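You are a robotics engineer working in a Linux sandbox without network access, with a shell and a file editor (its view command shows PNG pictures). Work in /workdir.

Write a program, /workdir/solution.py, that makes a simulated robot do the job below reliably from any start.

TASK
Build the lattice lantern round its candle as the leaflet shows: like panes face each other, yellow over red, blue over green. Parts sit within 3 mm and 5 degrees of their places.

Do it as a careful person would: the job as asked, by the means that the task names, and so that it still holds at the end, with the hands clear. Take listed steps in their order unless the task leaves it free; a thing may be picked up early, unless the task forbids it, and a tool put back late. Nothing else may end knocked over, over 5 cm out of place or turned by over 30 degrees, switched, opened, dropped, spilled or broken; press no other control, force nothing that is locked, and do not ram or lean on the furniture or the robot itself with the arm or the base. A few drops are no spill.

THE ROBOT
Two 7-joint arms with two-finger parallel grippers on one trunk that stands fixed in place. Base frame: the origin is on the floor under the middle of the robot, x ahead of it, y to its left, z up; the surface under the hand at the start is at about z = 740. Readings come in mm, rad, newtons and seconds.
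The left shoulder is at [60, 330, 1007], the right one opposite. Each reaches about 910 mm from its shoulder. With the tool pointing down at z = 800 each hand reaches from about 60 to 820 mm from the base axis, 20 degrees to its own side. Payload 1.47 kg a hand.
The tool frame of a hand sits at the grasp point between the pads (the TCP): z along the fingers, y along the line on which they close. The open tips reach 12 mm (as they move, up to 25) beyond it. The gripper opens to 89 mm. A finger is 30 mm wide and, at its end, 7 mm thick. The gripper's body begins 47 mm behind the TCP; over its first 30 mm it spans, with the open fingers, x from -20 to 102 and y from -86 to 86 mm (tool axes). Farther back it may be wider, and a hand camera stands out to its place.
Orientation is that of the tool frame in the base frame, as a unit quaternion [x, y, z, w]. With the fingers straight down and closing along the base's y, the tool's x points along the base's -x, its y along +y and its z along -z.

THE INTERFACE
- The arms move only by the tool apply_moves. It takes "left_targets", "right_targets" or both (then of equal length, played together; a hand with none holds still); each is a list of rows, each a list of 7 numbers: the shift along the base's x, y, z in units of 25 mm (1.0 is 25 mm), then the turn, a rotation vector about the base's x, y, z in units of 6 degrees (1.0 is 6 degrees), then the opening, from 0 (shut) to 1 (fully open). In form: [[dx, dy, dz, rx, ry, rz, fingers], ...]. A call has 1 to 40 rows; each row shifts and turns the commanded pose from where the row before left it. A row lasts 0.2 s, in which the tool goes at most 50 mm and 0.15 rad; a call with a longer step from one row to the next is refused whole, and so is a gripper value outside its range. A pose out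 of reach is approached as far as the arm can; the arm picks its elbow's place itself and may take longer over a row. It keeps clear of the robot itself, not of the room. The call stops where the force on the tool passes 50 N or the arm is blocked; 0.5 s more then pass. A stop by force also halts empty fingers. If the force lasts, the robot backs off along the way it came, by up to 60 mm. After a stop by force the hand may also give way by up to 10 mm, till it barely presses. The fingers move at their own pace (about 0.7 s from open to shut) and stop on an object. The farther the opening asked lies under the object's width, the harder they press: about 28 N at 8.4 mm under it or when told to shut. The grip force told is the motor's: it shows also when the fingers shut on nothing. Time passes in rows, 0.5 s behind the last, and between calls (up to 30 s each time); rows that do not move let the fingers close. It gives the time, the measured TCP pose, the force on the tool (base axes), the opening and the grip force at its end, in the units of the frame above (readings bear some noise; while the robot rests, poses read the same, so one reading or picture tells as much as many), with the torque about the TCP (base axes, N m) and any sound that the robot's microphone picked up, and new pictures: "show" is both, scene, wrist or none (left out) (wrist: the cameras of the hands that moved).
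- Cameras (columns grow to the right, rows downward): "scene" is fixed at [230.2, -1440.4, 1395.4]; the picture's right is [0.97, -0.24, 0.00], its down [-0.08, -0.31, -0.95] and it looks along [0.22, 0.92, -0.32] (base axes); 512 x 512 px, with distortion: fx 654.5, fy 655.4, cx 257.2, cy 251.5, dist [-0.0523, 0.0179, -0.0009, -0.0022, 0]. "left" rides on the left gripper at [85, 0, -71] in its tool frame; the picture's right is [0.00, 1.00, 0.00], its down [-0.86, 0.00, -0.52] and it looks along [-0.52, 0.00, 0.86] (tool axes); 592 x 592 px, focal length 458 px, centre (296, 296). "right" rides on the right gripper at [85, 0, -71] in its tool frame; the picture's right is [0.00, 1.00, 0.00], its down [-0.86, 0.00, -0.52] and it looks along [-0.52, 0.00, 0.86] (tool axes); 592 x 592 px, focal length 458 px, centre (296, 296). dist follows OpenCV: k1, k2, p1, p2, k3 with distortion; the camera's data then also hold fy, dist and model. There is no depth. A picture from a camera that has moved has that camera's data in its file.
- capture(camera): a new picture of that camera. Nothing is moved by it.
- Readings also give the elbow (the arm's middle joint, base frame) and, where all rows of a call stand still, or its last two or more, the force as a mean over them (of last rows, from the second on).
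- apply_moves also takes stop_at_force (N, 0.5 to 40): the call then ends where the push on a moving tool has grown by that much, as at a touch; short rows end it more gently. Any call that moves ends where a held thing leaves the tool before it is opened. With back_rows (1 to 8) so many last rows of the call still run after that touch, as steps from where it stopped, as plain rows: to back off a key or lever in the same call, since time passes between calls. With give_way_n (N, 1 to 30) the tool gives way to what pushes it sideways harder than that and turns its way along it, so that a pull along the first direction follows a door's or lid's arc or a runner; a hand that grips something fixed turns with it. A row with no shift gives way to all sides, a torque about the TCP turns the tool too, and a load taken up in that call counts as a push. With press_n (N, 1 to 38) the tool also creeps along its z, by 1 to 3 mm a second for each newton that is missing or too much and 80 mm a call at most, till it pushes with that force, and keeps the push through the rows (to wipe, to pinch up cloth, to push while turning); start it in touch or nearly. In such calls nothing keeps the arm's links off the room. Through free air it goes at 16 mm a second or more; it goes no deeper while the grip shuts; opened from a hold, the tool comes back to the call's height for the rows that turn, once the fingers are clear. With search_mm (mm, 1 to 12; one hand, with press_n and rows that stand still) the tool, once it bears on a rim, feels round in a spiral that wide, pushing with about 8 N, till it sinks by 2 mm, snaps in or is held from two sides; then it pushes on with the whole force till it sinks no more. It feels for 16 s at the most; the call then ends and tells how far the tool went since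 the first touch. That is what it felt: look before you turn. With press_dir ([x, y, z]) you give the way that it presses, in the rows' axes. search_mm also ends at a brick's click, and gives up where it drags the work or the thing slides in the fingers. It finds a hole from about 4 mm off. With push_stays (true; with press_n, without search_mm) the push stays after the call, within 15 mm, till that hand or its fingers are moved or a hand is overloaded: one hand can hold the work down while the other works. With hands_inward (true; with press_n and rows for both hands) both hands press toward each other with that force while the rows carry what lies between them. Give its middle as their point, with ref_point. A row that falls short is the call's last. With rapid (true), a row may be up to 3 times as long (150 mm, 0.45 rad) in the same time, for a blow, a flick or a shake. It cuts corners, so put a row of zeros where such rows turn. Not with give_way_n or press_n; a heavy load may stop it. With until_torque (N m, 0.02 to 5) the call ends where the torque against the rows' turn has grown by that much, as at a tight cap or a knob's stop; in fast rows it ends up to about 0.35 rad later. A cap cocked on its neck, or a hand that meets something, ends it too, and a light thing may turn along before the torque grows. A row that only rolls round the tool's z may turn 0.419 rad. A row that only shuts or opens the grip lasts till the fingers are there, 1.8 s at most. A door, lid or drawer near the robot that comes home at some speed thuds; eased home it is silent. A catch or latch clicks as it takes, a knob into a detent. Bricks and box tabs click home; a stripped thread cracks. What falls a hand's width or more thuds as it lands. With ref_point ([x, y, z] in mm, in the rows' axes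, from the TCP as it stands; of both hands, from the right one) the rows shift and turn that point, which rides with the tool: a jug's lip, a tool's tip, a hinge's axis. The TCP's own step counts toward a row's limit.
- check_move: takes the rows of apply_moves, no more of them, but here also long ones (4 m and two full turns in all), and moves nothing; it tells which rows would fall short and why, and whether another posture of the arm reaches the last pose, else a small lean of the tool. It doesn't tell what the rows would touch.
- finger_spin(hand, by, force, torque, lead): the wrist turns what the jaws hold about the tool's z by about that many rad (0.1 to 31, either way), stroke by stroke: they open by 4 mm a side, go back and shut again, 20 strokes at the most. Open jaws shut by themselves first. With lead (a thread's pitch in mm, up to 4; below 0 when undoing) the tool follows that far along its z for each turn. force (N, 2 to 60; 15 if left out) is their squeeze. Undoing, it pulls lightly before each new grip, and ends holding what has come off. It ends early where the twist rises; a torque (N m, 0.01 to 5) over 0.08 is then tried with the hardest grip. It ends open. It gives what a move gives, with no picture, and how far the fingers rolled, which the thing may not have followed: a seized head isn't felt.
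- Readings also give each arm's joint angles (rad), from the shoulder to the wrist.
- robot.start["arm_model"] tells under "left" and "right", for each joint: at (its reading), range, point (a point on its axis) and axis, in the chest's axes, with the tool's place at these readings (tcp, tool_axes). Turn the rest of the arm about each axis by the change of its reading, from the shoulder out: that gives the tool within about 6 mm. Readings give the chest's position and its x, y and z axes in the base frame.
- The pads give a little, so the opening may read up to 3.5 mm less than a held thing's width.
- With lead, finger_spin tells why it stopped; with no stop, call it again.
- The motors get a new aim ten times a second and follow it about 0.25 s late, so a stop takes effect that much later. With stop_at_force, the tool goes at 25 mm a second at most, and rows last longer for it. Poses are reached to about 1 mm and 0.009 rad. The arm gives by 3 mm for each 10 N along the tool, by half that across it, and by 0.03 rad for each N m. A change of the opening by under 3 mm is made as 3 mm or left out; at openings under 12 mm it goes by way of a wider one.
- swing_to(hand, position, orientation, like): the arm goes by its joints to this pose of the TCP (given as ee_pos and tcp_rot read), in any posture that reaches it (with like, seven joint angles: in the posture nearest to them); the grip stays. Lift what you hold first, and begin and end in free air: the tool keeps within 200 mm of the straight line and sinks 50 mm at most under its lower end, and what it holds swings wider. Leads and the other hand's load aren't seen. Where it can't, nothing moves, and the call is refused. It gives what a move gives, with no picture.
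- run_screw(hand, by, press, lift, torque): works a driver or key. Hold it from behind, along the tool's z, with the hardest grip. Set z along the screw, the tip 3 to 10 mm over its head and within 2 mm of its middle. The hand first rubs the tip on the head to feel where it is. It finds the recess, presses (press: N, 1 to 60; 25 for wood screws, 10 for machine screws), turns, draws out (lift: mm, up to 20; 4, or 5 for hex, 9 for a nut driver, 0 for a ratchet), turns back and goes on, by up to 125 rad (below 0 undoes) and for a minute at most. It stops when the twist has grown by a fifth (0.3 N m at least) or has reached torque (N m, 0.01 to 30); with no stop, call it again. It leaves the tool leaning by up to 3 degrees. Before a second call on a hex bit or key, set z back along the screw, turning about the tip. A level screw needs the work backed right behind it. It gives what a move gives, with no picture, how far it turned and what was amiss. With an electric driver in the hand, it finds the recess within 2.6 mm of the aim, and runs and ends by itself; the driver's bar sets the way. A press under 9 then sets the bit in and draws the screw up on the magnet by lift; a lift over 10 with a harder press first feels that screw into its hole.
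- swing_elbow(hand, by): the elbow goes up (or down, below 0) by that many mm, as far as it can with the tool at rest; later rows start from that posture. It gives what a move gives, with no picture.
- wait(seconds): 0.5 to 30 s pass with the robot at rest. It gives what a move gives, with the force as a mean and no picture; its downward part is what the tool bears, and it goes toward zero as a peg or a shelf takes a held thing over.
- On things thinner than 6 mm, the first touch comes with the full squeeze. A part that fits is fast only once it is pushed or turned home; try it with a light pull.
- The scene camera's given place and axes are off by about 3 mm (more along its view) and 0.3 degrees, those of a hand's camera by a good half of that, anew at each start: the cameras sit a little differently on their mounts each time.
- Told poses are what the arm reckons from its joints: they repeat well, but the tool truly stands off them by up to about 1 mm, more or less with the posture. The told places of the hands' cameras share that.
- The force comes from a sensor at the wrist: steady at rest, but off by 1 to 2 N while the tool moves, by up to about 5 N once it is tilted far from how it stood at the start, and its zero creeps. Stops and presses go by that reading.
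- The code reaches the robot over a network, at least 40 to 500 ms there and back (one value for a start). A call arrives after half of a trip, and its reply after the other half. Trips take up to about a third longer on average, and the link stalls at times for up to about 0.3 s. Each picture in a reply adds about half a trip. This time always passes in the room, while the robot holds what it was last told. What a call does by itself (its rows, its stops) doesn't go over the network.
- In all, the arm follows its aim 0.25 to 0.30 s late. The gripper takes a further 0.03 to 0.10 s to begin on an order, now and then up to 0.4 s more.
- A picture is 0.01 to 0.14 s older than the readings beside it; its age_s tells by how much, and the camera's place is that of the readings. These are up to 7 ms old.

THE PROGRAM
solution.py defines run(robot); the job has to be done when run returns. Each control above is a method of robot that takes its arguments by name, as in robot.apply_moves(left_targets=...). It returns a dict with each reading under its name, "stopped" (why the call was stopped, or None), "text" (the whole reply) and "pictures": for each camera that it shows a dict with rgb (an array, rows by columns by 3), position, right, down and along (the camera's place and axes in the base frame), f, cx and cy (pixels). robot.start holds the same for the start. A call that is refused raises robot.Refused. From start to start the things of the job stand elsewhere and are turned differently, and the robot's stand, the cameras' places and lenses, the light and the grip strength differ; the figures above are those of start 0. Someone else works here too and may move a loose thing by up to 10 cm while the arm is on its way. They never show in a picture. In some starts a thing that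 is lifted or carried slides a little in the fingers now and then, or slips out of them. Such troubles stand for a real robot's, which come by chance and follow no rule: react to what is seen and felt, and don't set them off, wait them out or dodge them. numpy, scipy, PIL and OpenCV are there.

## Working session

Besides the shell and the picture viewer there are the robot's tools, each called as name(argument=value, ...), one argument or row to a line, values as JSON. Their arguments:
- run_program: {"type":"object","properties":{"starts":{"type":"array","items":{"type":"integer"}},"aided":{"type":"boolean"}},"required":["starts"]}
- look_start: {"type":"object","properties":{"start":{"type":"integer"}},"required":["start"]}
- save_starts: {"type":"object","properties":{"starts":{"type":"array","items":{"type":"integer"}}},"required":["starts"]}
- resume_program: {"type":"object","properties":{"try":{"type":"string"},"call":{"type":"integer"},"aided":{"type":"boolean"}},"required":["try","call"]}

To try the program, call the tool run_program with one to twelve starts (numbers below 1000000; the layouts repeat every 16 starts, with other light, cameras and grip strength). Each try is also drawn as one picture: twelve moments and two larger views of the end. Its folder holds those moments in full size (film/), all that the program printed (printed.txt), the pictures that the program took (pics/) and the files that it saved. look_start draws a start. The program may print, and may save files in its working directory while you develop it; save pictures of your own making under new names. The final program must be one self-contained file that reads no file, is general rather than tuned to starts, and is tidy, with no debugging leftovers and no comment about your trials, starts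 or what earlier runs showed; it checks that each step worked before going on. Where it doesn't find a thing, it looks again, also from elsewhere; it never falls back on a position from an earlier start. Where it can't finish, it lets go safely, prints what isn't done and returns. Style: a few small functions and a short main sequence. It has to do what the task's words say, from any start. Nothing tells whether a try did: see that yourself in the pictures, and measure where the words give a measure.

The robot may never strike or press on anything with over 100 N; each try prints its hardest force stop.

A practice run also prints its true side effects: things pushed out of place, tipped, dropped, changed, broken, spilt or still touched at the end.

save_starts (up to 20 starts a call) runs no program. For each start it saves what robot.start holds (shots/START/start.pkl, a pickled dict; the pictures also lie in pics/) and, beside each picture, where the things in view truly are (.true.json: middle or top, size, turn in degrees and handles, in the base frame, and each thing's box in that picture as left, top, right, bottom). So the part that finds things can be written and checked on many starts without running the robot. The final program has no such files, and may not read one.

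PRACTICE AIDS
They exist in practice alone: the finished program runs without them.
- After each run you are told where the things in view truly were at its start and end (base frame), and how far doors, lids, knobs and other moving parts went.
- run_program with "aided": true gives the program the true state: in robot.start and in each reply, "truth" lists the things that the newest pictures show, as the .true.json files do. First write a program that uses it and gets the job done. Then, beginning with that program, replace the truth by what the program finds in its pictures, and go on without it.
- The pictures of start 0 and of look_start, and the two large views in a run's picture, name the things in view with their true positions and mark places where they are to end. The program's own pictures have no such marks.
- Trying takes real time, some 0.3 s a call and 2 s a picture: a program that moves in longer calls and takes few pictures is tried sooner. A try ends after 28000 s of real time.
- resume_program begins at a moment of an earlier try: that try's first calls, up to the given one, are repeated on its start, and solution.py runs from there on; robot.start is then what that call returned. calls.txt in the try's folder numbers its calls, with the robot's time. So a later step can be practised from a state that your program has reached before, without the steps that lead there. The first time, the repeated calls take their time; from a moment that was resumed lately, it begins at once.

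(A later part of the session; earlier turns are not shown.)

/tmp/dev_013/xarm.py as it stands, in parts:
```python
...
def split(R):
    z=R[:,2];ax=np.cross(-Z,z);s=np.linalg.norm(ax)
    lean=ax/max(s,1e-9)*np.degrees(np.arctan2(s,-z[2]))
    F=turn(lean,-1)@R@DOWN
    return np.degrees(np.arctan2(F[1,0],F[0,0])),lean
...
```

run_program(
  starts=[304,305,306,307,308,309,310,311],
)

```text
start 304: the program ran to its end; ended at 1309 s after 817 calls; force stops 0; side effects: none; picture: runs/032_start304/film.png
truly, at the start (base frame, mm): lantern base middle [554.0, 32.0, 758.0], turned 178.0 degrees; grooved post middle [719.0, 405.0, 818.0], turned -87.0 degrees; grooved post middle [722.0, 349.0, 818.0], turned -87.0 degrees; grooved post middle [725.0, 293.0, 818.0], turned -87.0 degrees; grooved post middle [729.0, 237.0, 818.0], turned -87.0 degrees; red pane middle [655.0, -268.0, 774.0], turned -87.0 degrees; yellow pane middle [650.0, -158.0, 774.0], turned -87.0 degrees; cross rail middle [706.0, 185.0, 746.0], turned -166.0 degrees; green pane middle [730.0, -154.0, 774.0], turned -87.0 degrees; blue pane middle [695.0, -266.0, 774.0], turned -87.0 degrees; cross rail middle [522.0, 339.0, 757.0], turned -26.0 degrees; red pane middle [690.0, -156.0, 774.0], turned -87.0 degrees; yellow pane middle [735.0, -264.0, 774.0], turned -87.0 degrees; cross rail middle [604.0, 264.0, 757.0], turned -164.0 degrees; green pane middle [615.0, -269.0, 774.0], turned -87.0 degrees; blue pane middle [610.0, -159.0, 774.0], turned -87.0 degrees
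truly, at the end (base frame, mm): lantern base middle [554.0, 32.0, 758.0], turned 178.0 degrees; grooved post middle [595.0, 71.0, 823.0], turned -92.0 degrees; grooved post middle [515.0, 74.0, 823.0], turned -91.0 degrees; grooved post middle [513.0, -6.0, 823.0], turned -92.0 degrees; red pane middle [556.0, 73.0, 792.0], turned 178.0 degrees; yellow pane middle [556.0, 73.0, 854.0], turned 178.0 degrees; cross rail middle [515.0, 34.0, 823.0], turned 88.0 degrees; green pane middle [514.0, 34.0, 792.0], turned -92.0 degrees; blue pane middle [515.0, 34.0, 854.0], turned -91.0 degrees; cross rail middle [556.0, 73.0, 823.0], turned -2.0 degrees; top frame middle [555.0, 33.0, 886.0], turned 178.0 degrees; brass roof middle [555.0, 32.0, 915.0], turned -92.0 degrees; teal cloth middle [529.0, -575.0, 758.0], its own corners [[511.0, -569.0, 741.0], [466.0, -505.0, 755.0], [518.0, -473.0, 749.0], [606.0, -656.0, 741.0]], 30% lying open; post board middle [612.0, 315.0, 751.0], turned -87.0 degrees
The lantern is built.

start 305: the program ran to its end; ended at 1275 s after 823 calls; force stops 0; side effects: none; picture: runs/032_start305/film.png
truly, at the start (base frame, mm): lantern base middle [613.0, 154.0, 758.0], turned -47.0 degrees; grooved post middle [609.0, 503.0, 818.0], turned -89.0 degrees; grooved post middle [610.0, 447.0, 818.0], turned -89.0 degrees; grooved post middle [611.0, 391.0, 818.0], turned -89.0 degrees; grooved post middle [612.0, 335.0, 818.0], turned -89.0 degrees; red pane middle [568.0, -213.0, 774.0], turned -86.0 degrees; yellow pane middle [561.0, -103.0, 774.0], turned -86.0 degrees; cross rail middle [354.0, 525.0, 757.0], turned 124.0 degrees; green pane middle [641.0, -98.0, 774.0], turned -86.0 degrees; blue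 pane middle [608.0, -210.0, 774.0], turned -86.0 degrees; cross rail middle [667.0, 355.0, 746.0], turned -89.0 degrees; red pane middle [601.0, -100.0, 774.0], turned -86.0 degrees; yellow pane middle [648.0, -207.0, 774.0], turned -86.0 degrees; cross rail middle [439.0, 384.0, 757.0], turned 19.0 degrees; green pane middle [528.0, -215.0, 774.0], turned -86.0 degrees; blue pane middle [521.0, -106.0, 774.0], turned -86.0 degrees
truly, at the end (base frame, mm): lantern base middle [543.0, 79.0, 758.0], turned -47.0 degrees; grooved post middle [487.0, 81.0, 823.0], turned -137.0 degrees; grooved post middle [600.0, 77.0, 824.0], turned -137.0 degrees; grooved post middle [541.0, 22.0, 823.0], turned -138.0 degrees; red pane middle [571.0, 49.0, 792.0], turned -137.0 degrees; yellow pane middle [572.0, 49.0, 854.0], turned -137.0 degrees; green pane middle [514.0, 51.0, 792.0], turned 132.0 degrees; blue pane middle [515.0, 51.0, 854.0], turned 133.0 degrees; cross rail middle [515.0, 52.0, 823.0], turned 133.0 degrees; cross rail middle [571.0, 50.0, 823.0], turned -137.0 degrees; top frame middle [544.0, 78.0, 886.0], turned -47.0 degrees; brass roof middle [544.0, 78.0, 915.0], turned -137.0 degrees; teal cloth middle [429.0, -476.0, 758.0], its own corners [[411.0, -470.0, 741.0], [366.0, -405.0, 755.0], [418.0, -373.0, 749.0], [506.0, -556.0, 741.0]], 30% lying open; post board middle [499.0, 417.0, 751.0], turned -89.0 degrees; glass holder middle [628.0, -408.0, 778.0], turned -90.0 degrees; glass holder middle [628.0, -528.0, 778.0], turned -90.0 degrees
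The lantern is built.

start 306: the program ran to its end; ended at 1325 s after 861 calls; force stops 0; side effects: none; picture: runs/032_start306/film.png
truly, at the start (base frame, mm): lantern base middle [631.0, -22.0, 758.0], turned -5.0 degrees; grooved post middle [729.0, 363.0, 818.0], turned -90.0 degrees; grooved post middle [728.0, 307.0, 818.0], turned -90.0 degrees; grooved post middle [728.0, 251.0, 818.0], turned -90.0 degrees; grooved post middle [728.0, 195.0, 818.0], turned -90.0 degrees; red pane middle [648.0, -325.0, 774.0], turned -88.0 degrees; yellow pane middle [644.0, -215.0, 774.0], turned -88.0 degrees; cross rail middle [648.0, 200.0, 757.0], turned 84.0 degrees; green pane middle [724.0, -212.0, 774.0], turned -88.0 degrees; blue pane middle [688.0, -323.0, 774.0], turned -88.0 degrees; cross rail middle [460.0, 384.0, 754.0], turned 22.0 degrees; red pane middle [684.0, -213.0, 774.0], turned -88.0 degrees; yellow pane middle [728.0, -322.0, 774.0], turned -88.0 degrees; cross rail middle [554.0, 149.0, 754.0], turned -30.0 degrees; green pane middle [608.0, -326.0, 774.0], turned -88.0 degrees; blue pane middle [604.0, -216.0, 774.0], turned -88.0 degrees
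truly, at the end (base frame, mm): lantern base middle [599.0, -2.0, 758.0], turned -5.0 degrees; grooved post middle [556.0, -38.0, 823.0], turned -95.0 degrees; grooved post middle [563.0, 42.0, 823.0], turned -95.0 degrees; grooved post middle [636.0, -45.0, 824.0], turned -96.0 degrees; grooved post middle [643.0, 35.0, 824.0], turned -95.0 degrees; red pane middle [560.0, 2.0, 792.0], turned 85.0 degrees; yellow pane middle [560.0, 2.0, 854.0], turned -95.0 degrees; cross rail middle [604.0, 38.0, 823.0], turned 175.0 degrees; green pane middle [604.0, 38.0, 792.0], turned 175.0 degrees; blue pane middle [604.0, 38.0, 854.0], turned -5.0 degrees; cross rail middle [561.0, 2.0, 823.0], turned -95.0 degrees; cross rail middle [597.0, -42.0, 823.0], turned -5.0 degrees; green pane middle [597.0, -41.0, 792.0], turned -5.0 degrees; blue pane middle [597.0, -41.0, 854.0], turned 175.0 degrees; top frame middle [600.0, -2.0, 886.0], turned 175.0 degrees; brass roof middle [600.0, -2.0, 915.0], turned -5.0 degrees
Setback: the candle has moved.
The lantern is built.

start 307: the program ran to its end; ended at 1598 s after 918 calls; force stops 0; side effects: none; picture: runs/032_start307/film.png
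truly, at the start (base frame, mm): lantern base middle [645.0, -8.0, 758.0], turned -149.0 degrees; grooved post middle [722.0, 349.0, 818.0], turned -90.0 degrees; grooved post middle [722.0, 293.0, 818.0], turned -90.0 degrees; grooved post middle [722.0, 237.0, 818.0], turned -90.0 degrees; grooved post middle [722.0, 181.0, 818.0], turned -90.0 degrees; red pane middle [657.0, -391.0, 774.0], turned -100.0 degrees; yellow pane middle [675.0, -282.0, 774.0], turned -100.0 degrees; cross rail middle [542.0, 167.0, 757.0], turned 149.0 degrees; green pane middle [754.0, -296.0, 774.0], turned -100.0 degrees; blue pane middle [696.0, -397.0, 774.0], turned -100.0 degrees; cross rail middle [637.0, 125.0, 746.0], turned -179.0 degrees; red pane middle [715.0, -289.0, 774.0], turned -100.0 degrees; yellow pane middle [735.0, -404.0, 774.0], turned -100.0 degrees; cross rail middle [456.0, 152.0, 755.0], turned -12.0 degrees; green pane middle [617.0, -384.0, 774.0], turned -100.0 degrees; blue pane middle [636.0, -275.0, 774.0], turned -100.0 degrees
truly, at the end (base frame, mm): lantern base middle [603.0, 0.0, 758.0], turned -149.0 degrees; grooved post middle [548.0, 14.0, 824.0], turned -149.0 degrees; grooved post middle [589.0, -55.0, 824.0], turned -149.0 degrees; grooved post middle [658.0, -14.0, 824.0], turned -149.0 degrees; cross rail middle [569.0, -20.0, 823.0], turned 121.0 degrees; red pane middle [624.0, -34.0, 792.0], turned -150.0 degrees; yellow pane middle [624.0, -34.0, 854.0], turned -149.0 degrees; cross rail middle [624.0, -35.0, 823.0], turned 31.0 degrees; green pane middle [570.0, -21.0, 792.0], turned -59.0 degrees; blue pane middle [568.0, -20.0, 854.0], turned -59.0 degrees; top frame middle [604.0, 0.0, 886.0], turned 121.0 degrees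; brass roof middle [604.0, -1.0, 915.0], turned -150.0 degrees; pane board middle [625.0, -329.0, 751.0], turned -100.0 degrees; post board middle [610.0, 265.0, 751.0], turned -90.0 degrees
Setback: the other hand cannot take the rail.
The lantern is built.

start 308: the program ran to its end; ended at 1924 s after 1018 calls; force stops 0; side effects: none; picture: runs/032_start308/film.png
truly, at the start (base frame, mm): lantern base middle [494.0, 139.0, 758.0], turned -144.0 degrees; grooved post middle [628.0, 546.0, 818.0], turned -84.0 degrees; grooved post middle [634.0, 491.0, 818.0], turned -84.0 degrees; grooved post middle [639.0, 435.0, 818.0], turned -84.0 degrees; grooved post middle [645.0, 379.0, 818.0], turned -84.0 degrees; red pane middle [564.0, -158.0, 774.0], turned -90.0 degrees; yellow pane middle [564.0, -48.0, 774.0], turned -90.0 degrees; cross rail middle [409.0, 543.0, 757.0], turned 173.0 degrees; green pane middle [644.0, -49.0, 774.0], turned -90.0 degrees; blue pane middle [604.0, -159.0, 774.0], turned -90.0 degrees; cross rail middle [422.0, 423.0, 757.0], turned 43.0 degrees; red pane middle [604.0, -49.0, 774.0], turned -90.0 degrees; yellow pane middle [644.0, -159.0, 774.0], turned -90.0 degrees; cross rail middle [387.0, 476.0, 757.0], turned -16.0 degrees; green pane middle [524.0, -158.0, 774.0], turned -90.0 degrees; blue pane middle [524.0, -48.0, 774.0], turned -90.0 degrees
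truly, at the end (base frame, mm): lantern base middle [494.0, 139.0, 758.0], turned -144.0 degrees; grooved post middle [550.0, 131.0, 824.0], turned -144.0 degrees; grooved post middle [485.0, 83.0, 823.0], turned 126.0 degrees; grooved post middle [438.0, 148.0, 824.0], turned 126.0 degrees; grooved post middle [503.0, 195.0, 823.0], turned 126.0 degrees; red pane middle [470.0, 172.0, 792.0], turned -144.0 degrees; yellow pane middle [470.0, 172.0, 854.0], turned -144.0 degrees; cross rail middle [462.0, 116.0, 823.0], turned 126.0 degrees; cross rail middle [517.0, 107.0, 823.0], turned 36.0 degrees; red pane middle [518.0, 108.0, 792.0], turned -144.0 degrees; yellow pane middle [517.0, 107.0, 854.0], turned -144.0 degrees; cross rail middle [471.0, 172.0, 823.0], turned 36.0 degrees; green pane middle [462.0, 115.0, 792.0], turned -54.0 degrees; blue pane middle [463.0, 116.0, 854.0], turned -54.0 degrees; top frame middle [495.0, 140.0, 886.0], turned -54.0 degrees; brass roof middle [494.0, 140.0, 915.0], turned -144.0 degrees
Setback: the left arm stopped short (stopped in row 5 (left hand): the held thing left the tool; the commanded pose is now the measured one).
Setback: the green pane does not go into its place.
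The lantern is built.

start 309: the program ran to its end; ended at 1579 s after 989 calls; force stops 0; side effects: none; picture: runs/032_start309/film.png
truly, at the start (base frame, mm): lantern base middle [513.0, -13.0, 758.0], turned 156.0 degrees; grooved post middle [622.0, 349.0, 818.0], turned -90.0 degrees; grooved post middle [622.0, 293.0, 818.0], turned -90.0 degrees; grooved post middle [622.0, 237.0, 818.0], turned -90.0 degrees; grooved post middle [622.0, 181.0, 818.0], turned -90.0 degrees; red pane middle [573.0, -330.0, 774.0], turned -92.0 degrees; yellow pane middle [577.0, -220.0, 774.0], turned -92.0 degrees; cross rail middle [385.0, 121.0, 746.0], turned -10.0 degrees; green pane middle [657.0, -223.0, 774.0], turned -92.0 degrees; blue pane middle [613.0, -332.0, 774.0], turned -92.0 degrees; cross rail middle [522.0, 151.0, 757.0], turned 169.0 degrees; red pane middle [617.0, -222.0, 774.0], turned -92.0 degrees; yellow pane middle [653.0, -333.0, 774.0], turned -92.0 degrees; cross rail middle [351.0, 260.0, 747.0], turned 103.0 degrees; green pane middle [533.0, -329.0, 774.0], turned -92.0 degrees; blue pane middle [537.0, -219.0, 774.0], turned -92.0 degrees
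truly, at the end (base frame, mm): lantern base middle [513.0, -13.0, 758.0], turned 156.0 degrees; grooved post middle [493.0, 40.0, 823.0], turned -113.0 degrees; grooved post middle [461.0, -33.0, 823.0], turned -114.0 degrees; grooved post middle [534.0, -66.0, 824.0], turned -114.0 degrees; grooved post middle [566.0, 8.0, 823.0], turned -114.0 degrees; red pane middle [477.0, 4.0, 792.0], turned -114.0 degrees; yellow pane middle [478.0, 3.0, 854.0], turned -114.0 degrees; cross rail middle [478.0, 3.0, 823.0], turned 66.0 degrees; green pane middle [498.0, -49.0, 792.0], turned 156.0 degrees; blue pane middle [530.0, 24.0, 854.0], turned 157.0 degrees; cross rail middle [498.0, -50.0, 823.0], turned 156.0 degrees; cross rail middle [530.0, 24.0, 823.0], turned -24.0 degrees; green pane middle [530.0, 23.0, 792.0], turned -24.0 degrees; blue pane middle [498.0, -49.0, 854.0], turned 156.0 degrees; top frame middle [514.0, -13.0, 886.0], turned 156.0 degrees; brass roof middle [514.0, -13.0, 915.0], turned -24.0 degrees
Setback: the green pane is not in its place.
Setback: the right arm stopped short (stopped in row 4 (right hand): the held thing left the tool; the commanded pose is now the measured one).
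The lantern is built.

start 310: the program ran to its end; ended at 1355 s after 907 calls; force stops 0; side effects: none; picture: runs/032_start310/film.png
truly, at the start (base frame, mm): lantern base middle [613.0, -39.0, 758.0], turned -116.0 degrees; grooved post middle [622.0, 299.0, 818.0], turned -90.0 degrees; grooved post middle [622.0, 243.0, 818.0], turned -90.0 degrees; grooved post middle [622.0, 187.0, 818.0], turned -90.0 degrees; grooved post middle [622.0, 131.0, 818.0], turned -90.0 degrees; red pane middle [552.0, -445.0, 774.0], turned -94.0 degrees; yellow pane middle [559.0, -336.0, 774.0], turned -94.0 degrees; cross rail middle [435.0, 270.0, 757.0], turned -90.0 degrees; green pane middle [639.0, -341.0, 774.0], turned -94.0 degrees; blue pane middle [592.0, -448.0, 774.0], turned -94.0 degrees; cross rail middle [449.0, 155.0, 757.0], turned -54.0 degrees; red pane middle [599.0, -338.0, 774.0], turned -94.0 degrees; yellow pane middle [632.0, -451.0, 774.0], turned -94.0 degrees; cross rail middle [488.0, 347.0, 747.0], turned 171.0 degrees; green pane middle [512.0, -443.0, 774.0], turned -94.0 degrees; blue pane middle [519.0, -333.0, 774.0], turned -94.0 degrees
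truly, at the end (base frame, mm): lantern base middle [582.0, -30.0, 758.0], turned -116.0 degrees; grooved post middle [564.0, 24.0, 824.0], turned -115.0 degrees; grooved post middle [529.0, -48.0, 823.0], turned -116.0 degrees; grooved post middle [601.0, -83.0, 824.0], turned -116.0 degrees; grooved post middle [636.0, -11.0, 823.0], turned -116.0 degrees; red pane middle [547.0, -12.0, 792.0], turned 64.0 degrees; yellow pane middle [547.0, -12.0, 854.0], turned -116.0 degrees; cross rail middle [547.0, -12.0, 823.0], turned -116.0 degrees; green pane middle [601.0, 7.0, 792.0], turned 154.0 degrees; blue pane middle [601.0, 7.0, 854.0], turned -26.0 degrees; cross rail middle [601.0, 6.0, 823.0], turned 154.0 degrees; top frame middle [583.0, -29.0, 886.0], turned 154.0 degrees; brass roof middle [583.0, -29.0, 915.0], turned -116.0 degrees; pane board middle [514.0, -388.0, 751.0], turned -94.0 degrees; post board middle [510.0, 215.0, 751.0], turned -90.0 degrees; teal cloth middle [429.0, -676.0, 758.0], its own corners [[411.0, -670.0, 741.0], [366.0, -605.0, 755.0], [418.0, -573.0, 749.0], [506.0, -756.0, 741.0]], 30% lying open
Setback: the rail has moved.
The lantern is built.

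start 311: the program ran to its end; ended at 1394 s after 903 calls; force stops 0; side effects: none; picture: runs/032_start311/film.png
truly, at the start (base frame, mm): lantern base middle [614.0, -29.0, 758.0], turned 48.0 degrees; grooved post middle [666.0, 311.0, 818.0], turned -90.0 degrees; grooved post middle [666.0, 255.0, 818.0], turned -90.0 degrees; grooved post middle [666.0, 199.0, 818.0], turned -90.0 degrees; grooved post middle [666.0, 143.0, 818.0], turned -90.0 degrees; red pane middle [631.0, -438.0, 774.0], turned -85.0 degrees; yellow pane middle [621.0, -329.0, 774.0], turned -85.0 degrees; cross rail middle [468.0, 250.0, 757.0], turned -177.0 degrees; green pane middle [701.0, -322.0, 774.0], turned -85.0 degrees; blue pane middle [671.0, -435.0, 774.0], turned -85.0 degrees; cross rail middle [498.0, 166.0, 757.0], turned 59.0 degrees; red pane middle [661.0, -325.0, 774.0], turned -85.0 degrees; yellow pane middle [711.0, -431.0, 774.0], turned -85.0 degrees; cross rail middle [416.0, 313.0, 757.0], turned -47.0 degrees; green pane middle [591.0, -442.0, 774.0], turned -85.0 degrees; blue pane middle [581.0, -332.0, 774.0], turned -85.0 degrees
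truly, at the end (base frame, mm): lantern base middle [591.0, -8.0, 758.0], turned 48.0 degrees; grooved post middle [648.0, -5.0, 823.0], turned -132.0 degrees; grooved post middle [588.0, 48.0, 823.0], turned -132.0 degrees; grooved post middle [535.0, -11.0, 823.0], turned -132.0 degrees; red pane middle [618.0, 21.0, 792.0], turned -42.0 degrees; yellow pane middle [619.0, 22.0, 854.0], turned -42.0 degrees; cross rail middle [619.0, 22.0, 823.0], turned -42.0 degrees; green pane middle [562.0, 19.0, 792.0], turned 48.0 degrees; blue pane middle [562.0, 19.0, 854.0], turned 48.0 degrees; cross rail middle [562.0, 19.0, 823.0], turned -132.0 degrees; top frame middle [592.0, -9.0, 886.0], turned -42.0 degrees; brass roof middle [592.0, -8.0, 915.0], turned -132.0 degrees; pane board middle [584.0, -387.0, 751.0], turned -85.0 degrees; post board middle [554.0, 227.0, 751.0], turned -90.0 degrees; teal cloth middle [479.0, -676.0, 758.0], its own corners [[461.0, -669.0, 741.0], [416.0, -605.0, 755.0], [468.0, -573.0, 749.0], [556.0, -756.0, 741.0]], 30% lying open
Setback: the right arm stopped short (stopped in row 1 (right hand): the held thing left the tool; the commanded pose is now the measured one).
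Setback: the rail has moved.
The lantern is built.
```

```bash
cd /workdir; cat > dev/ends.py <<'E'
import sys,glob,os,cv2,numpy as np
rows=[]
for d in sys.argv[2:]:
    ps=sorted([p for p in glob.glob(d+'/pics/*') if p[-3:] in('png','jpg')],key=lambda p:int(os.path.basename(p).split('_')[0]))[-4:]
    ims=[cv2.resize(cv2.imread(p)[60:480,86:506],(240,240),interpolation=cv2.INTER_AREA) for p in ps]
    cv2.putText(ims[0],d.split('start')[1],(4,18),0,0.6,(255,255,255),2)
    rows.append(np.hstack(ims))
while len(rows)%2: rows.append(rows[0]*0)
cv2.imwrite(sys.argv[1],np.vstack([np.hstack(rows[i:i+2]) for i in range(0,len(rows),2)]))
E
python3 dev/ends.py dev/ends032.png runs/032_*
```

```text
(no output)
```

View /workdir/dev/ends032.png

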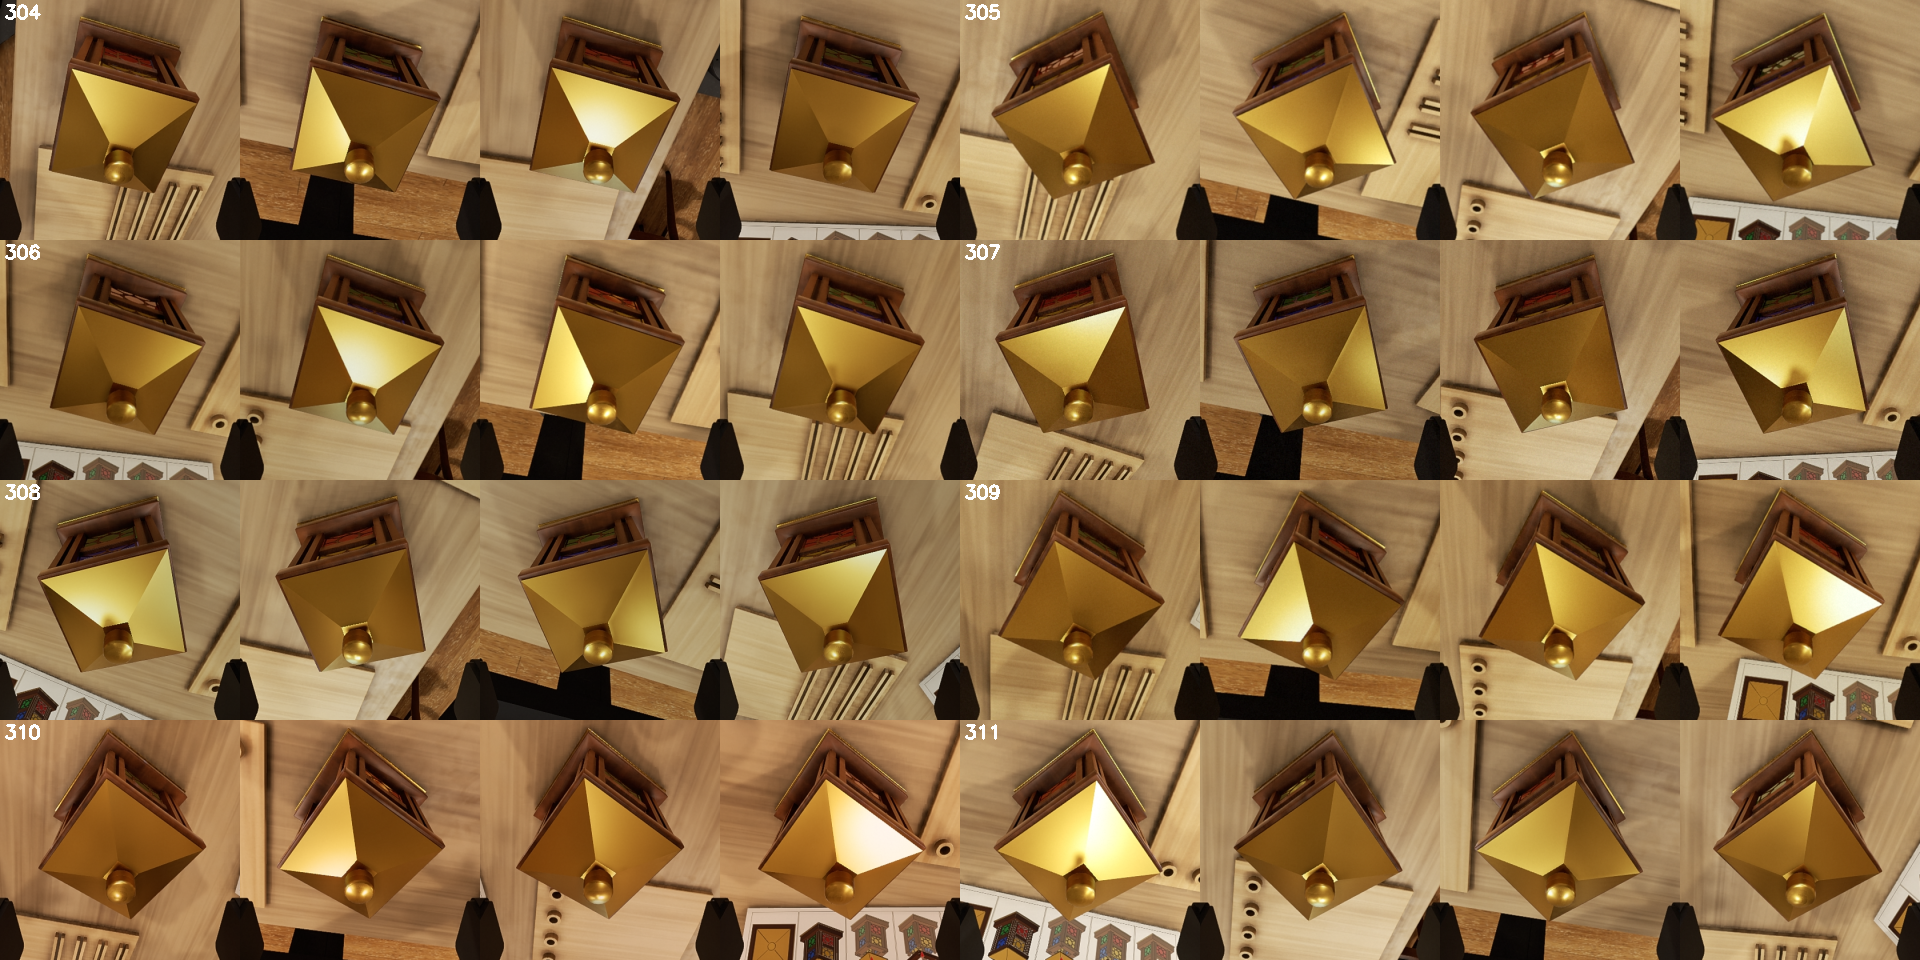

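```bash
cd /workdir && sed -e 's/\[-4:\]/[-24:-20]/' -e 's/\[60:480,86:506\]/[60:420,116:476]/' dev/ends.py > dev/ends2.py; python3 dev/ends2.py dev/ends032b.png runs/032_*
```

```text
(no output)
```

View /workdir/dev/ends032b.png

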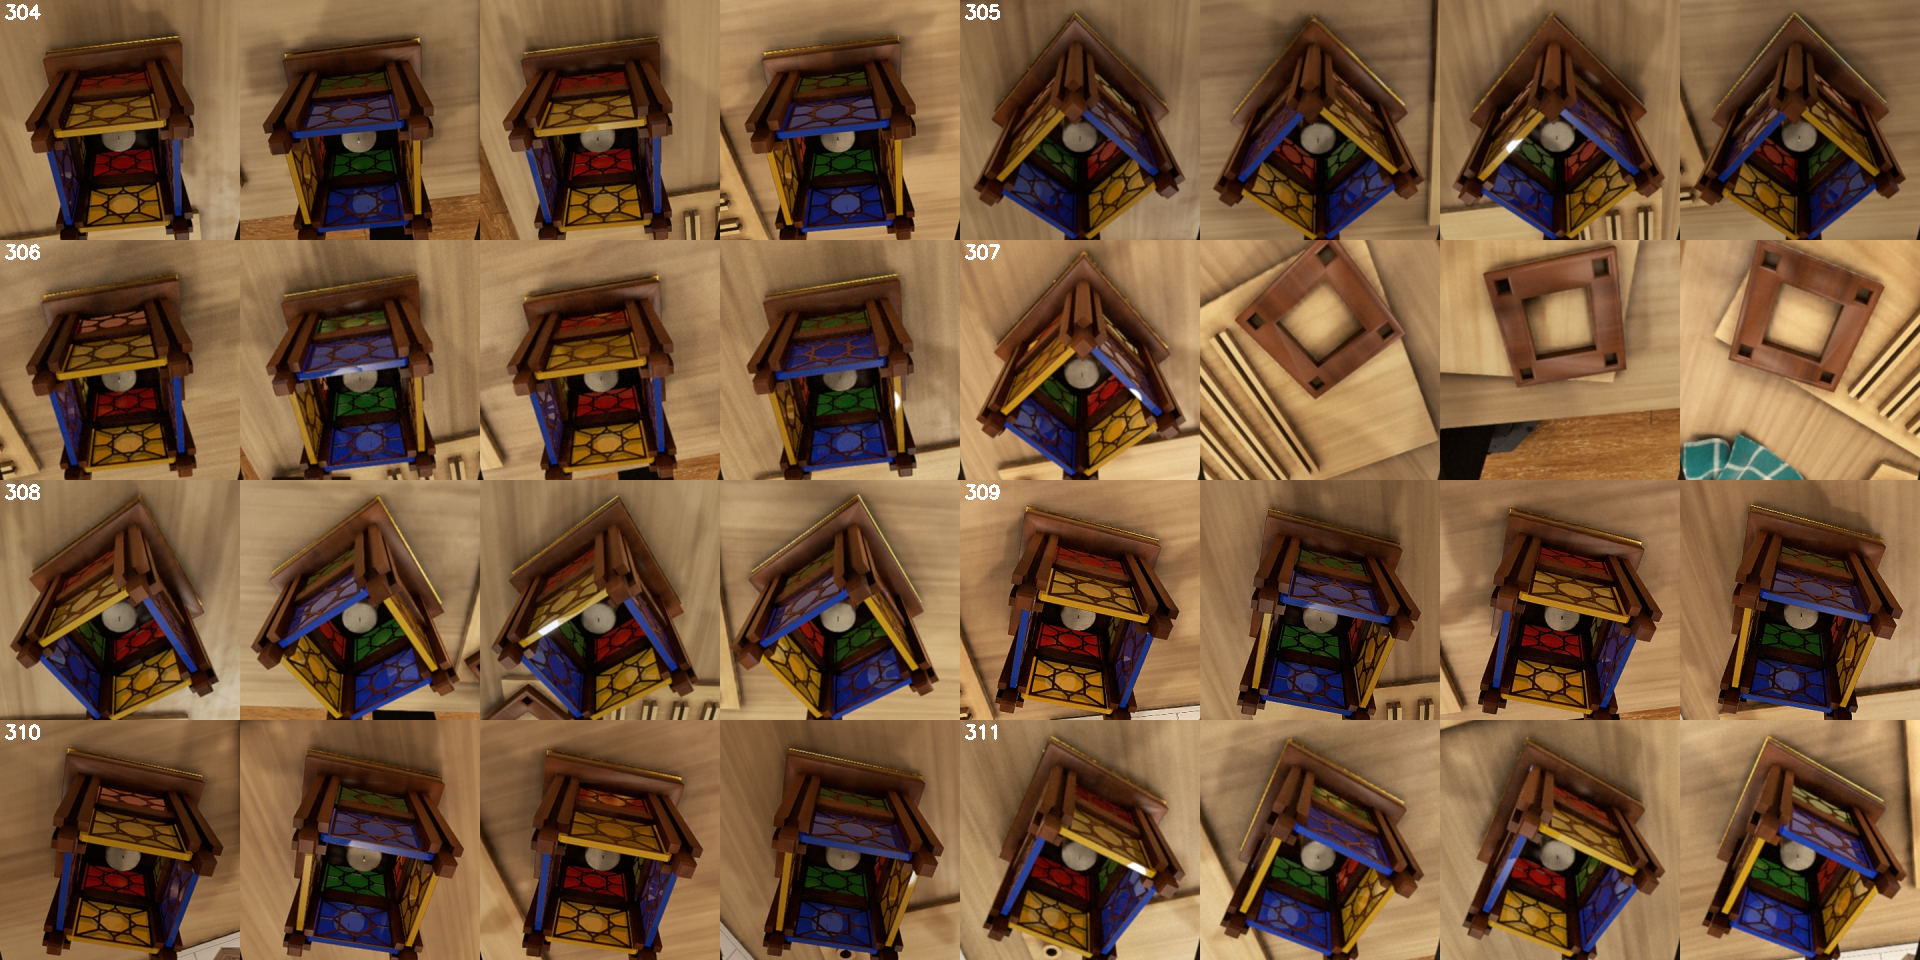

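run_program(
  starts=[312,313,314,315,316,317,318,319],
)

```text
start 312: the program ran to its end; ended at 1336 s after 861 calls; force stops 0; side effects: none; picture: runs/033_start312/film.png
truly, at the start (base frame, mm): lantern base middle [585.0, 66.0, 758.0], turned -105.0 degrees; grooved post middle [757.0, 422.0, 818.0], turned -87.0 degrees; grooved post middle [760.0, 366.0, 818.0], turned -87.0 degrees; grooved post middle [762.0, 310.0, 818.0], turned -87.0 degrees; grooved post middle [765.0, 254.0, 818.0], turned -87.0 degrees; red pane middle [695.0, -277.0, 774.0], turned -102.0 degrees; yellow pane middle [719.0, -169.0, 774.0], turned -102.0 degrees; cross rail middle [678.0, 303.0, 757.0], turned 1.0 degrees; green pane middle [797.0, -187.0, 774.0], turned -102.0 degrees; blue pane middle [734.0, -285.0, 774.0], turned -102.0 degrees; cross rail middle [601.0, 245.0, 757.0], turned -63.0 degrees; red pane middle [758.0, -178.0, 774.0], turned -102.0 degrees; yellow pane middle [773.0, -294.0, 774.0], turned -102.0 degrees; cross rail middle [508.0, 346.0, 757.0], turned -173.0 degrees; green pane middle [656.0, -268.0, 774.0], turned -102.0 degrees; blue pane middle [680.0, -161.0, 774.0], turned -102.0 degrees
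truly, at the end (base frame, mm): lantern base middle [571.0, 40.0, 758.0], turned -105.0 degrees; grooved post middle [522.0, 12.0, 823.0], turned -105.0 degrees; grooved post middle [600.0, -9.0, 823.0], turned -105.0 degrees; grooved post middle [543.0, 89.0, 823.0], turned -105.0 degrees; red pane middle [562.0, 1.0, 792.0], turned 165.0 degrees; yellow pane middle [561.0, 2.0, 854.0], turned 165.0 degrees; cross rail middle [533.0, 51.0, 823.0], turned -105.0 degrees; green pane middle [532.0, 51.0, 792.0], turned -105.0 degrees; blue pane middle [533.0, 51.0, 854.0], turned -105.0 degrees; cross rail middle [561.0, 1.0, 823.0], turned 165.0 degrees; top frame middle [572.0, 40.0, 886.0], turned 165.0 degrees; brass roof middle [571.0, 41.0, 915.0], turned 165.0 degrees; teal cloth middle [579.0, -575.0, 758.0], its own corners [[561.0, -569.0, 741.0], [516.0, -505.0, 755.0], [568.0, -473.0, 749.0], [656.0, -656.0, 741.0]], 30% lying open; post board middle [649.0, 333.0, 751.0], turned -87.0 degrees
Setback: the roof is not where it was seen.
The lantern is built.

start 313: the program ran to its end; ended at 1641 s after 1076 calls; force stops 0; side effects: none; picture: runs/033_start313/film.png
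truly, at the start (base frame, mm): lantern base middle [714.0, 40.0, 758.0], turned 71.0 degrees; grooved post middle [722.0, 399.0, 818.0], turned -90.0 degrees; grooved post middle [722.0, 343.0, 818.0], turned -90.0 degrees; grooved post middle [722.0, 287.0, 818.0], turned -90.0 degrees; grooved post middle [722.0, 231.0, 818.0], turned -90.0 degrees; red pane middle [652.0, -284.0, 774.0], turned -92.0 degrees; yellow pane middle [656.0, -174.0, 774.0], turned -92.0 degrees; cross rail middle [510.0, 456.0, 746.0], turned 0.0 degrees; green pane middle [736.0, -176.0, 774.0], turned -92.0 degrees; blue pane middle [692.0, -285.0, 774.0], turned -92.0 degrees; cross rail middle [751.0, 456.0, 746.0], turned -44.0 degrees; red pane middle [696.0, -175.0, 774.0], turned -92.0 degrees; yellow pane middle [732.0, -286.0, 774.0], turned -92.0 degrees; cross rail middle [540.0, 268.0, 757.0], turned 82.0 degrees; green pane middle [612.0, -282.0, 774.0], turned -92.0 degrees; blue pane middle [616.0, -172.0, 774.0], turned -92.0 degrees
truly, at the end (base frame, mm): lantern base middle [598.0, 0.0, 758.0], turned 71.0 degrees; grooved post middle [622.0, -51.0, 824.0], turned -111.0 degrees; grooved post middle [573.0, 52.0, 824.0], turned -109.0 degrees; grooved post middle [547.0, -24.0, 824.0], turned -109.0 degrees; grooved post middle [649.0, 25.0, 824.0], turned -109.0 degrees; red pane middle [560.0, 15.0, 792.0], turned -110.0 degrees; yellow pane middle [561.0, 14.0, 854.0], turned -109.0 degrees; green pane middle [612.0, 38.0, 792.0], turned 160.0 degrees; blue pane middle [612.0, 38.0, 854.0], turned 160.0 degrees; cross rail middle [612.0, 38.0, 823.0], turned 161.0 degrees; cross rail middle [561.0, 14.0, 823.0], turned -109.0 degrees; top frame middle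 [598.0, 1.0, 886.0], turned 70.0 degrees; brass roof middle [599.0, 0.0, 915.0], turned -109.0 degrees; teal cloth middle [529.0, -575.0, 758.0], its own corners [[511.0, -569.0, 741.0], [466.0, -505.0, 755.0], [518.0, -473.0, 749.0], [606.0, -656.0, 741.0]], 30% lying open; post board middle [610.0, 315.0, 751.0], turned -90.0 degrees
Setback: the base did not get to its spot.
Setback: the left arm stopped short (stopped in row 3 (left hand): the held thing left the tool; the commanded pose is now the measured one).
Setback: the right arm stopped short (stopped in row 8 (right hand): the held thing left the tool; the commanded pose is now the measured one).
The lantern is built.

start 314: the program ran to its end; ended at 1271 s after 817 calls; force stops 0; side effects: none; picture: runs/033_start314/film.png
truly, at the start (base frame, mm): lantern base middle [684.0, -9.0, 758.0], turned 70.0 degrees; grooved post middle [722.0, 349.0, 818.0], turned -90.0 degrees; grooved post middle [722.0, 293.0, 818.0], turned -90.0 degrees; grooved post middle [722.0, 237.0, 818.0], turned -90.0 degrees; grooved post middle [722.0, 181.0, 818.0], turned -90.0 degrees; red pane middle [680.0, -332.0, 774.0], turned -75.0 degrees; yellow pane middle [652.0, -226.0, 774.0], turned -75.0 degrees; cross rail middle [523.0, 287.0, 757.0], turned -105.0 degrees; green pane middle [729.0, -205.0, 774.0], turned -75.0 degrees; blue pane middle [719.0, -322.0, 774.0], turned -75.0 degrees; cross rail middle [542.0, 149.0, 757.0], turned 88.0 degrees; red pane middle [690.0, -216.0, 774.0], turned -75.0 degrees; yellow pane middle [757.0, -312.0, 774.0], turned -75.0 degrees; cross rail middle [451.0, 402.0, 746.0], turned 76.0 degrees; green pane middle [641.0, -342.0, 774.0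], turned -75.0 degrees; blue pane middle [613.0, -236.0, 774.0], turned -75.0 degrees
truly, at the end (base frame, mm): lantern base middle [609.0, 0.0, 758.0], turned 70.0 degrees; grooved post middle [585.0, 51.0, 823.0], turned -109.0 degrees; grooved post middle [558.0, -24.0, 823.0], turned -110.0 degrees; grooved post middle [633.0, -51.0, 823.0], turned -110.0 degrees; grooved post middle [660.0, 24.0, 823.0], turned -110.0 degrees; red pane middle [572.0, 14.0, 792.0], turned 70.0 degrees; yellow pane middle [572.0, 14.0, 854.0], turned 70.0 degrees; cross rail middle [596.0, -38.0, 823.0], turned 160.0 degrees; green pane middle [623.0, 38.0, 792.0], turned -20.0 degrees; blue pane middle [623.0, 38.0, 854.0], turned -20.0 degrees; cross rail middle [623.0, 37.0, 823.0], turned 160.0 degrees; cross rail middle [572.0, 14.0, 823.0], turned 70.0 degrees; green pane middle [596.0, -38.0, 792.0], turned -19.0 degrees; blue pane middle [596.0, -38.0, 854.0], turned -20.0 degrees; top frame middle [610.0, 0.0, 886.0], turned -110.0 degrees; brass roof middle [610.0, -1.0, 915.0], turned -110.0 degrees
The lantern is built.

start 315: the program ran to its end; ended at 1354 s after 850 calls; force stops 0; side effects: none; picture: runs/033_start315/film.png
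truly, at the start (base frame, mm): lantern base middle [611.0, 30.0, 758.0], turned -29.0 degrees; grooved post middle [722.0, 418.0, 818.0], turned -87.0 degrees; grooved post middle [725.0, 362.0, 818.0], turned -87.0 degrees; grooved post middle [728.0, 306.0, 818.0], turned -87.0 degrees; grooved post middle [731.0, 250.0, 818.0], turned -87.0 degrees; red pane middle [654.0, -298.0, 774.0], turned -97.0 degrees; yellow pane middle [668.0, -189.0, 774.0], turned -97.0 degrees; cross rail middle [500.0, 185.0, 746.0], turned -1.0 degrees; green pane middle [747.0, -199.0, 774.0], turned -97.0 degrees; blue pane middle [694.0, -303.0, 774.0], turned -97.0 degrees; cross rail middle [594.0, 219.0, 757.0], turned -91.0 degrees; red pane middle [707.0, -194.0, 774.0], turned -97.0 degrees; yellow pane middle [734.0, -308.0, 774.0], turned -97.0 degrees; cross rail middle [460.0, 314.0, 747.0], turned -80.0 degrees; green pane middle [615.0, -293.0, 774.0], turned -97.0 degrees; blue pane middle [628.0, -184.0, 774.0], turned -97.0 degrees
truly, at the end (base frame, mm): lantern base middle [590.0, 9.0, 758.0], turned -29.0 degrees; grooved post middle [536.0, -6.0, 824.0], turned -120.0 degrees; grooved post middle [575.0, 63.0, 824.0], turned -119.0 degrees; grooved post middle [606.0, -46.0, 824.0], turned -120.0 degrees; grooved post middle [645.0, 24.0, 824.0], turned -119.0 degrees; red pane middle [556.0, 29.0, 792.0], turned -119.0 degrees; yellow pane middle [556.0, 28.0, 854.0], turned -119.0 degrees; cross rail middle [556.0, 29.0, 823.0], turned 61.0 degrees; green pane middle [610.0, 44.0, 792.0], turned 151.0 degrees; blue pane middle [611.0, 44.0, 854.0], turned 151.0 degrees; cross rail middle [571.0, -27.0, 823.0], turned -30.0 degrees; cross rail middle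 [611.0, 44.0, 823.0], turned 150.0 degrees; green pane middle [572.0, -26.0, 792.0], turned 151.0 degrees; top frame middle [591.0, 9.0, 886.0], turned 151.0 degrees; brass roof middle [591.0, 9.0, 915.0], turned 151.0 degrees; teal cloth middle [529.0, -575.0, 758.0], its own corners [[511.0, -569.0, 741.0], [466.0, -505.0, 755.0], [518.0, -473.0, 749.0], [606.0, -656.0, 741.0]], 30% lying open
The lantern is built.

start 316: the program ran to its end; ended at 1498 s after 1003 calls; force stops 0; side effects: none; picture: runs/033_start316/film.png
truly, at the start (base frame, mm): lantern base middle [494.0, 103.0, 758.0], turned -10.0 degrees; grooved post middle [622.0, 499.0, 818.0], turned -90.0 degrees; grooved post middle [622.0, 443.0, 818.0], turned -90.0 degrees; grooved post middle [622.0, 387.0, 818.0], turned -90.0 degrees; grooved post middle [622.0, 331.0, 818.0], turned -90.0 degrees; red pane middle [559.0, -227.0, 774.0], turned -93.0 degrees; yellow pane middle [565.0, -117.0, 774.0], turned -93.0 degrees; cross rail middle [436.0, 370.0, 757.0], turned -50.0 degrees; green pane middle [645.0, -122.0, 774.0], turned -93.0 degrees; blue pane middle [599.0, -229.0, 774.0], turned -93.0 degrees; cross rail middle [590.0, 279.0, 746.0], turned 166.0 degrees; red pane middle [605.0, -119.0, 774.0], turned -93.0 degrees; yellow pane middle [639.0, -231.0, 774.0], turned -93.0 degrees; cross rail middle [410.0, 441.0, 757.0], turned 135.0 degrees; green pane middle [519.0, -225.0, 774.0], turned -93.0 degrees; blue pane middle [525.0, -115.0, 774.0], turned -93.0 degrees
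truly, at the end (base frame, mm): lantern base middle [494.0, 103.0, 758.0], turned -10.0 degrees; grooved post middle [541.0, 136.0, 823.0], turned -100.0 degrees; grooved post middle [526.0, 57.0, 823.0], turned -100.0 degrees; grooved post middle [448.0, 71.0, 823.0], turned -100.0 degrees; grooved post middle [462.0, 150.0, 823.0], turned -100.0 degrees; green pane middle [502.0, 143.0, 792.0], turned 170.0 degrees; blue pane middle [502.0, 143.0, 854.0], turned 170.0 degrees; cross rail middle [488.0, 65.0, 823.0], turned -10.0 degrees; green pane middle [488.0, 64.0, 792.0], turned 170.0 degrees; blue pane middle [488.0, 65.0, 854.0], turned 170.0 degrees; cross rail middle [502.0, 143.0, 823.0], turned -10.0 degrees; top frame middle [495.0, 104.0, 886.0], turned -100.0 degrees; brass roof middle [495.0, 103.0, 915.0], turned 170.0 degrees; teal cloth middle [429.0, -476.0, 758.0], its own corners [[410.0, -470.0, 741.0], [366.0, -405.0, 755.0], [417.0, -373.0, 749.0], [505.0, -556.0, 741.0]], 30% lying open; post board middle [510.0, 415.0, 751.0], turned -90.0 degrees; glass holder middle [628.0, -408.0, 778.0], turned -90.0 degrees
Setback: the candle has moved.
Setback: the rail has slipped out of the fingers.
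Setback: the left arm stopped short (stopped in row 7 (left hand): the held thing left the tool; the commanded pose is now the measured one).
The lantern is built.

start 317: the program ran to its end; ended at 1532 s after 872 calls; force stops 0; side effects: none; picture: runs/033_start317/film.png
truly, at the start (base frame, mm): lantern base middle [468.0, -24.0, 758.0], turned 34.0 degrees; grooved post middle [617.0, 347.0, 818.0], turned -87.0 degrees; grooved post middle [621.0, 291.0, 818.0], turned -87.0 degrees; grooved post middle [624.0, 236.0, 818.0], turned -87.0 degrees; grooved post middle [627.0, 180.0, 818.0], turned -87.0 degrees; red pane middle [566.0, -340.0, 774.0], turned -89.0 degrees; yellow pane middle [564.0, -230.0, 774.0], turned -89.0 degrees; cross rail middle [391.0, 171.0, 757.0], turned -72.0 degrees; green pane middle [644.0, -229.0, 774.0], turned -89.0 degrees; blue pane middle [606.0, -340.0, 774.0], turned -89.0 degrees; cross rail middle [465.0, 154.0, 757.0], turned 147.0 degrees; red pane middle [604.0, -230.0, 774.0], turned -89.0 degrees; yellow pane middle [646.0, -339.0, 774.0], turned -89.0 degrees; cross rail middle [383.0, 323.0, 757.0], turned -77.0 degrees; green pane middle [526.0, -341.0, 774.0], turned -89.0 degrees; blue pane middle [524.0, -231.0, 774.0], turned -89.0 degrees
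truly, at the end (base frame, mm): lantern base middle [468.0, -24.0, 758.0], turned 34.0 degrees; grooved post middle [479.0, 31.0, 824.0], turned -145.0 degrees; grooved post middle [413.0, -14.0, 824.0], turned -146.0 degrees; grooved post middle [459.0, -80.0, 823.0], turned -146.0 degrees; grooved post middle [525.0, -35.0, 824.0], turned -146.0 degrees; red pane middle [447.0, 9.0, 792.0], turned 35.0 degrees; yellow pane middle [446.0, 9.0, 854.0], turned -145.0 degrees; cross rail middle [492.0, -57.0, 823.0], turned 34.0 degrees; red pane middle [492.0, -57.0, 792.0], turned -145.0 degrees; yellow pane middle [492.0, -57.0, 854.0], turned 34.0 degrees; cross rail middle [447.0, 9.0, 823.0], turned 34.0 degrees; green pane middle [436.0, -48.0, 792.0], turned 124.0 degrees; blue pane middle [437.0, -47.0, 854.0], turned -55.0 degrees; cross rail middle [436.0, -48.0, 823.0], turned 124.0 degrees; top frame middle [469.0, -25.0, 886.0], turned -55.0 degrees; brass roof middle [470.0, -25.0, 915.0], turned -146.0 degrees
Setback: the right arm stopped short (stopped in row 4 (right hand): the held thing left the tool; the commanded pose is now the measured one).
Setback: the right arm stopped short (stopped in row 4 (right hand): the held thing left the tool; the commanded pose is now the measured one).
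The lantern is built.

start 318: the program ran to its end; ended at 1324 s after 787 calls; force stops 0; side effects: none; picture: runs/033_start318/film.png
truly, at the start (base frame, mm): lantern base middle [483.0, 26.0, 758.0], turned -58.0 degrees; grooved post middle [622.0, 399.0, 818.0], turned -90.0 degrees; grooved post middle [622.0, 343.0, 818.0], turned -90.0 degrees; grooved post middle [622.0, 287.0, 818.0], turned -90.0 degrees; grooved post middle [622.0, 231.0, 818.0], turned -90.0 degrees; red pane middle [560.0, -315.0, 774.0], turned -94.0 degrees; yellow pane middle [567.0, -205.0, 774.0], turned -94.0 degrees; cross rail middle [531.0, 469.0, 747.0], turned 179.0 degrees; green pane middle [647.0, -211.0, 774.0], turned -94.0 degrees; blue pane middle [600.0, -318.0, 774.0], turned -94.0 degrees; cross rail middle [370.0, 263.0, 757.0], turned 86.0 degrees; red pane middle [607.0, -208.0, 774.0], turned -94.0 degrees; yellow pane middle [640.0, -320.0, 774.0], turned -94.0 degrees; cross rail middle [423.0, 330.0, 757.0], turned -118.0 degrees; green pane middle [520.0, -312.0, 774.0], turned -94.0 degrees; blue pane middle [528.0, -203.0, 774.0], turned -94.0 degrees
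truly, at the end (base frame, mm): lantern base middle [483.0, 26.0, 758.0], turned -58.0 degrees; grooved post middle [471.0, -30.0, 824.0], turned -148.0 degrees; grooved post middle [496.0, 81.0, 824.0], turned -148.0 degrees; grooved post middle [428.0, 38.0, 823.0], turned -148.0 degrees; grooved post middle [539.0, 13.0, 823.0], turned -148.0 degrees; red pane middle [462.0, 60.0, 792.0], turned -148.0 degrees; yellow pane middle [462.0, 60.0, 854.0], turned -148.0 degrees; cross rail middle [450.0, 4.0, 823.0], turned 122.0 degrees; green pane middle [518.0, 47.0, 792.0], turned -58.0 degrees; blue pane middle [518.0, 47.0, 854.0], turned -58.0 degrees; cross rail middle [463.0, 59.0, 823.0], turned -148.0 degrees; red pane middle [505.0, -7.0, 792.0], turned -148.0 degrees; yellow pane middle [506.0, -8.0, 854.0], turned -148.0 degrees; cross rail middle [505.0, -8.0, 823.0], turned -148.0 degrees; green pane middle [450.0, 4.0, 792.0], turned -58.0 degrees; blue pane middle [451.0, 4.0, 854.0], turned -58.0 degrees
The lantern is built.

start 319: the program ran to its end; ended at 1164 s after 752 calls; force stops 0; side effects: none; picture: runs/033_start319/film.png
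truly, at the start (base frame, mm): lantern base middle [583.0, 12.0, 758.0], turned 26.0 degrees; grooved post middle [677.0, 398.0, 818.0], turned -93.0 degrees; grooved post middle [674.0, 342.0, 818.0], turned -93.0 degrees; grooved post middle [672.0, 286.0, 818.0], turned -93.0 degrees; grooved post middle [669.0, 230.0, 818.0], turned -93.0 degrees; red pane middle [596.0, -320.0, 774.0], turned -92.0 degrees; yellow pane middle [599.0, -210.0, 774.0], turned -92.0 degrees; cross rail middle [482.0, 335.0, 757.0], turned -118.0 degrees; green pane middle [679.0, -213.0, 774.0], turned -92.0 degrees; blue pane middle [636.0, -321.0, 774.0], turned -92.0 degrees; cross rail middle [490.0, 240.0, 757.0], turned 67.0 degrees; red pane middle [639.0, -211.0, 774.0], turned -92.0 degrees; yellow pane middle [676.0, -323.0, 774.0], turned -92.0 degrees; cross rail middle [576.0, 301.0, 757.0], turned 3.0 degrees; green pane middle [556.0, -318.0, 774.0], turned -92.0 degrees; blue pane middle [559.0, -209.0, 774.0], turned -92.0 degrees
truly, at the end (base frame, mm): lantern base middle [584.0, 12.0, 758.0], turned 26.0 degrees; grooved post middle [638.0, -6.0, 823.0], turned -154.0 degrees; grooved post middle [530.0, 30.0, 823.0], turned -154.0 degrees; grooved post middle [602.0, 66.0, 823.0], turned -153.0 degrees; grooved post middle [566.0, -41.0, 823.0], turned -154.0 degrees; red pane middle [566.0, 49.0, 792.0], turned -154.0 degrees; yellow pane middle [566.0, 49.0, 854.0], turned -153.0 degrees; cross rail middle [567.0, 48.0, 823.0], turned 26.0 degrees; top frame middle [584.0, 13.0, 886.0], turned 27.0 degrees; brass roof middle [585.0, 12.0, 915.0], turned -154.0 degrees; teal cloth middle [479.0, -576.0, 758.0], its own corners [[461.0, -569.0, 741.0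], [416.0, -505.0, 755.0], [468.0, -473.0, 749.0], [556.0, -656.0, 741.0]], 30% lying open; post board middle [561.0, 319.0, 751.0], turned -93.0 degrees; pane board middle [555.0, -263.0, 751.0], turned -92.0 degrees
The lantern is built.
```

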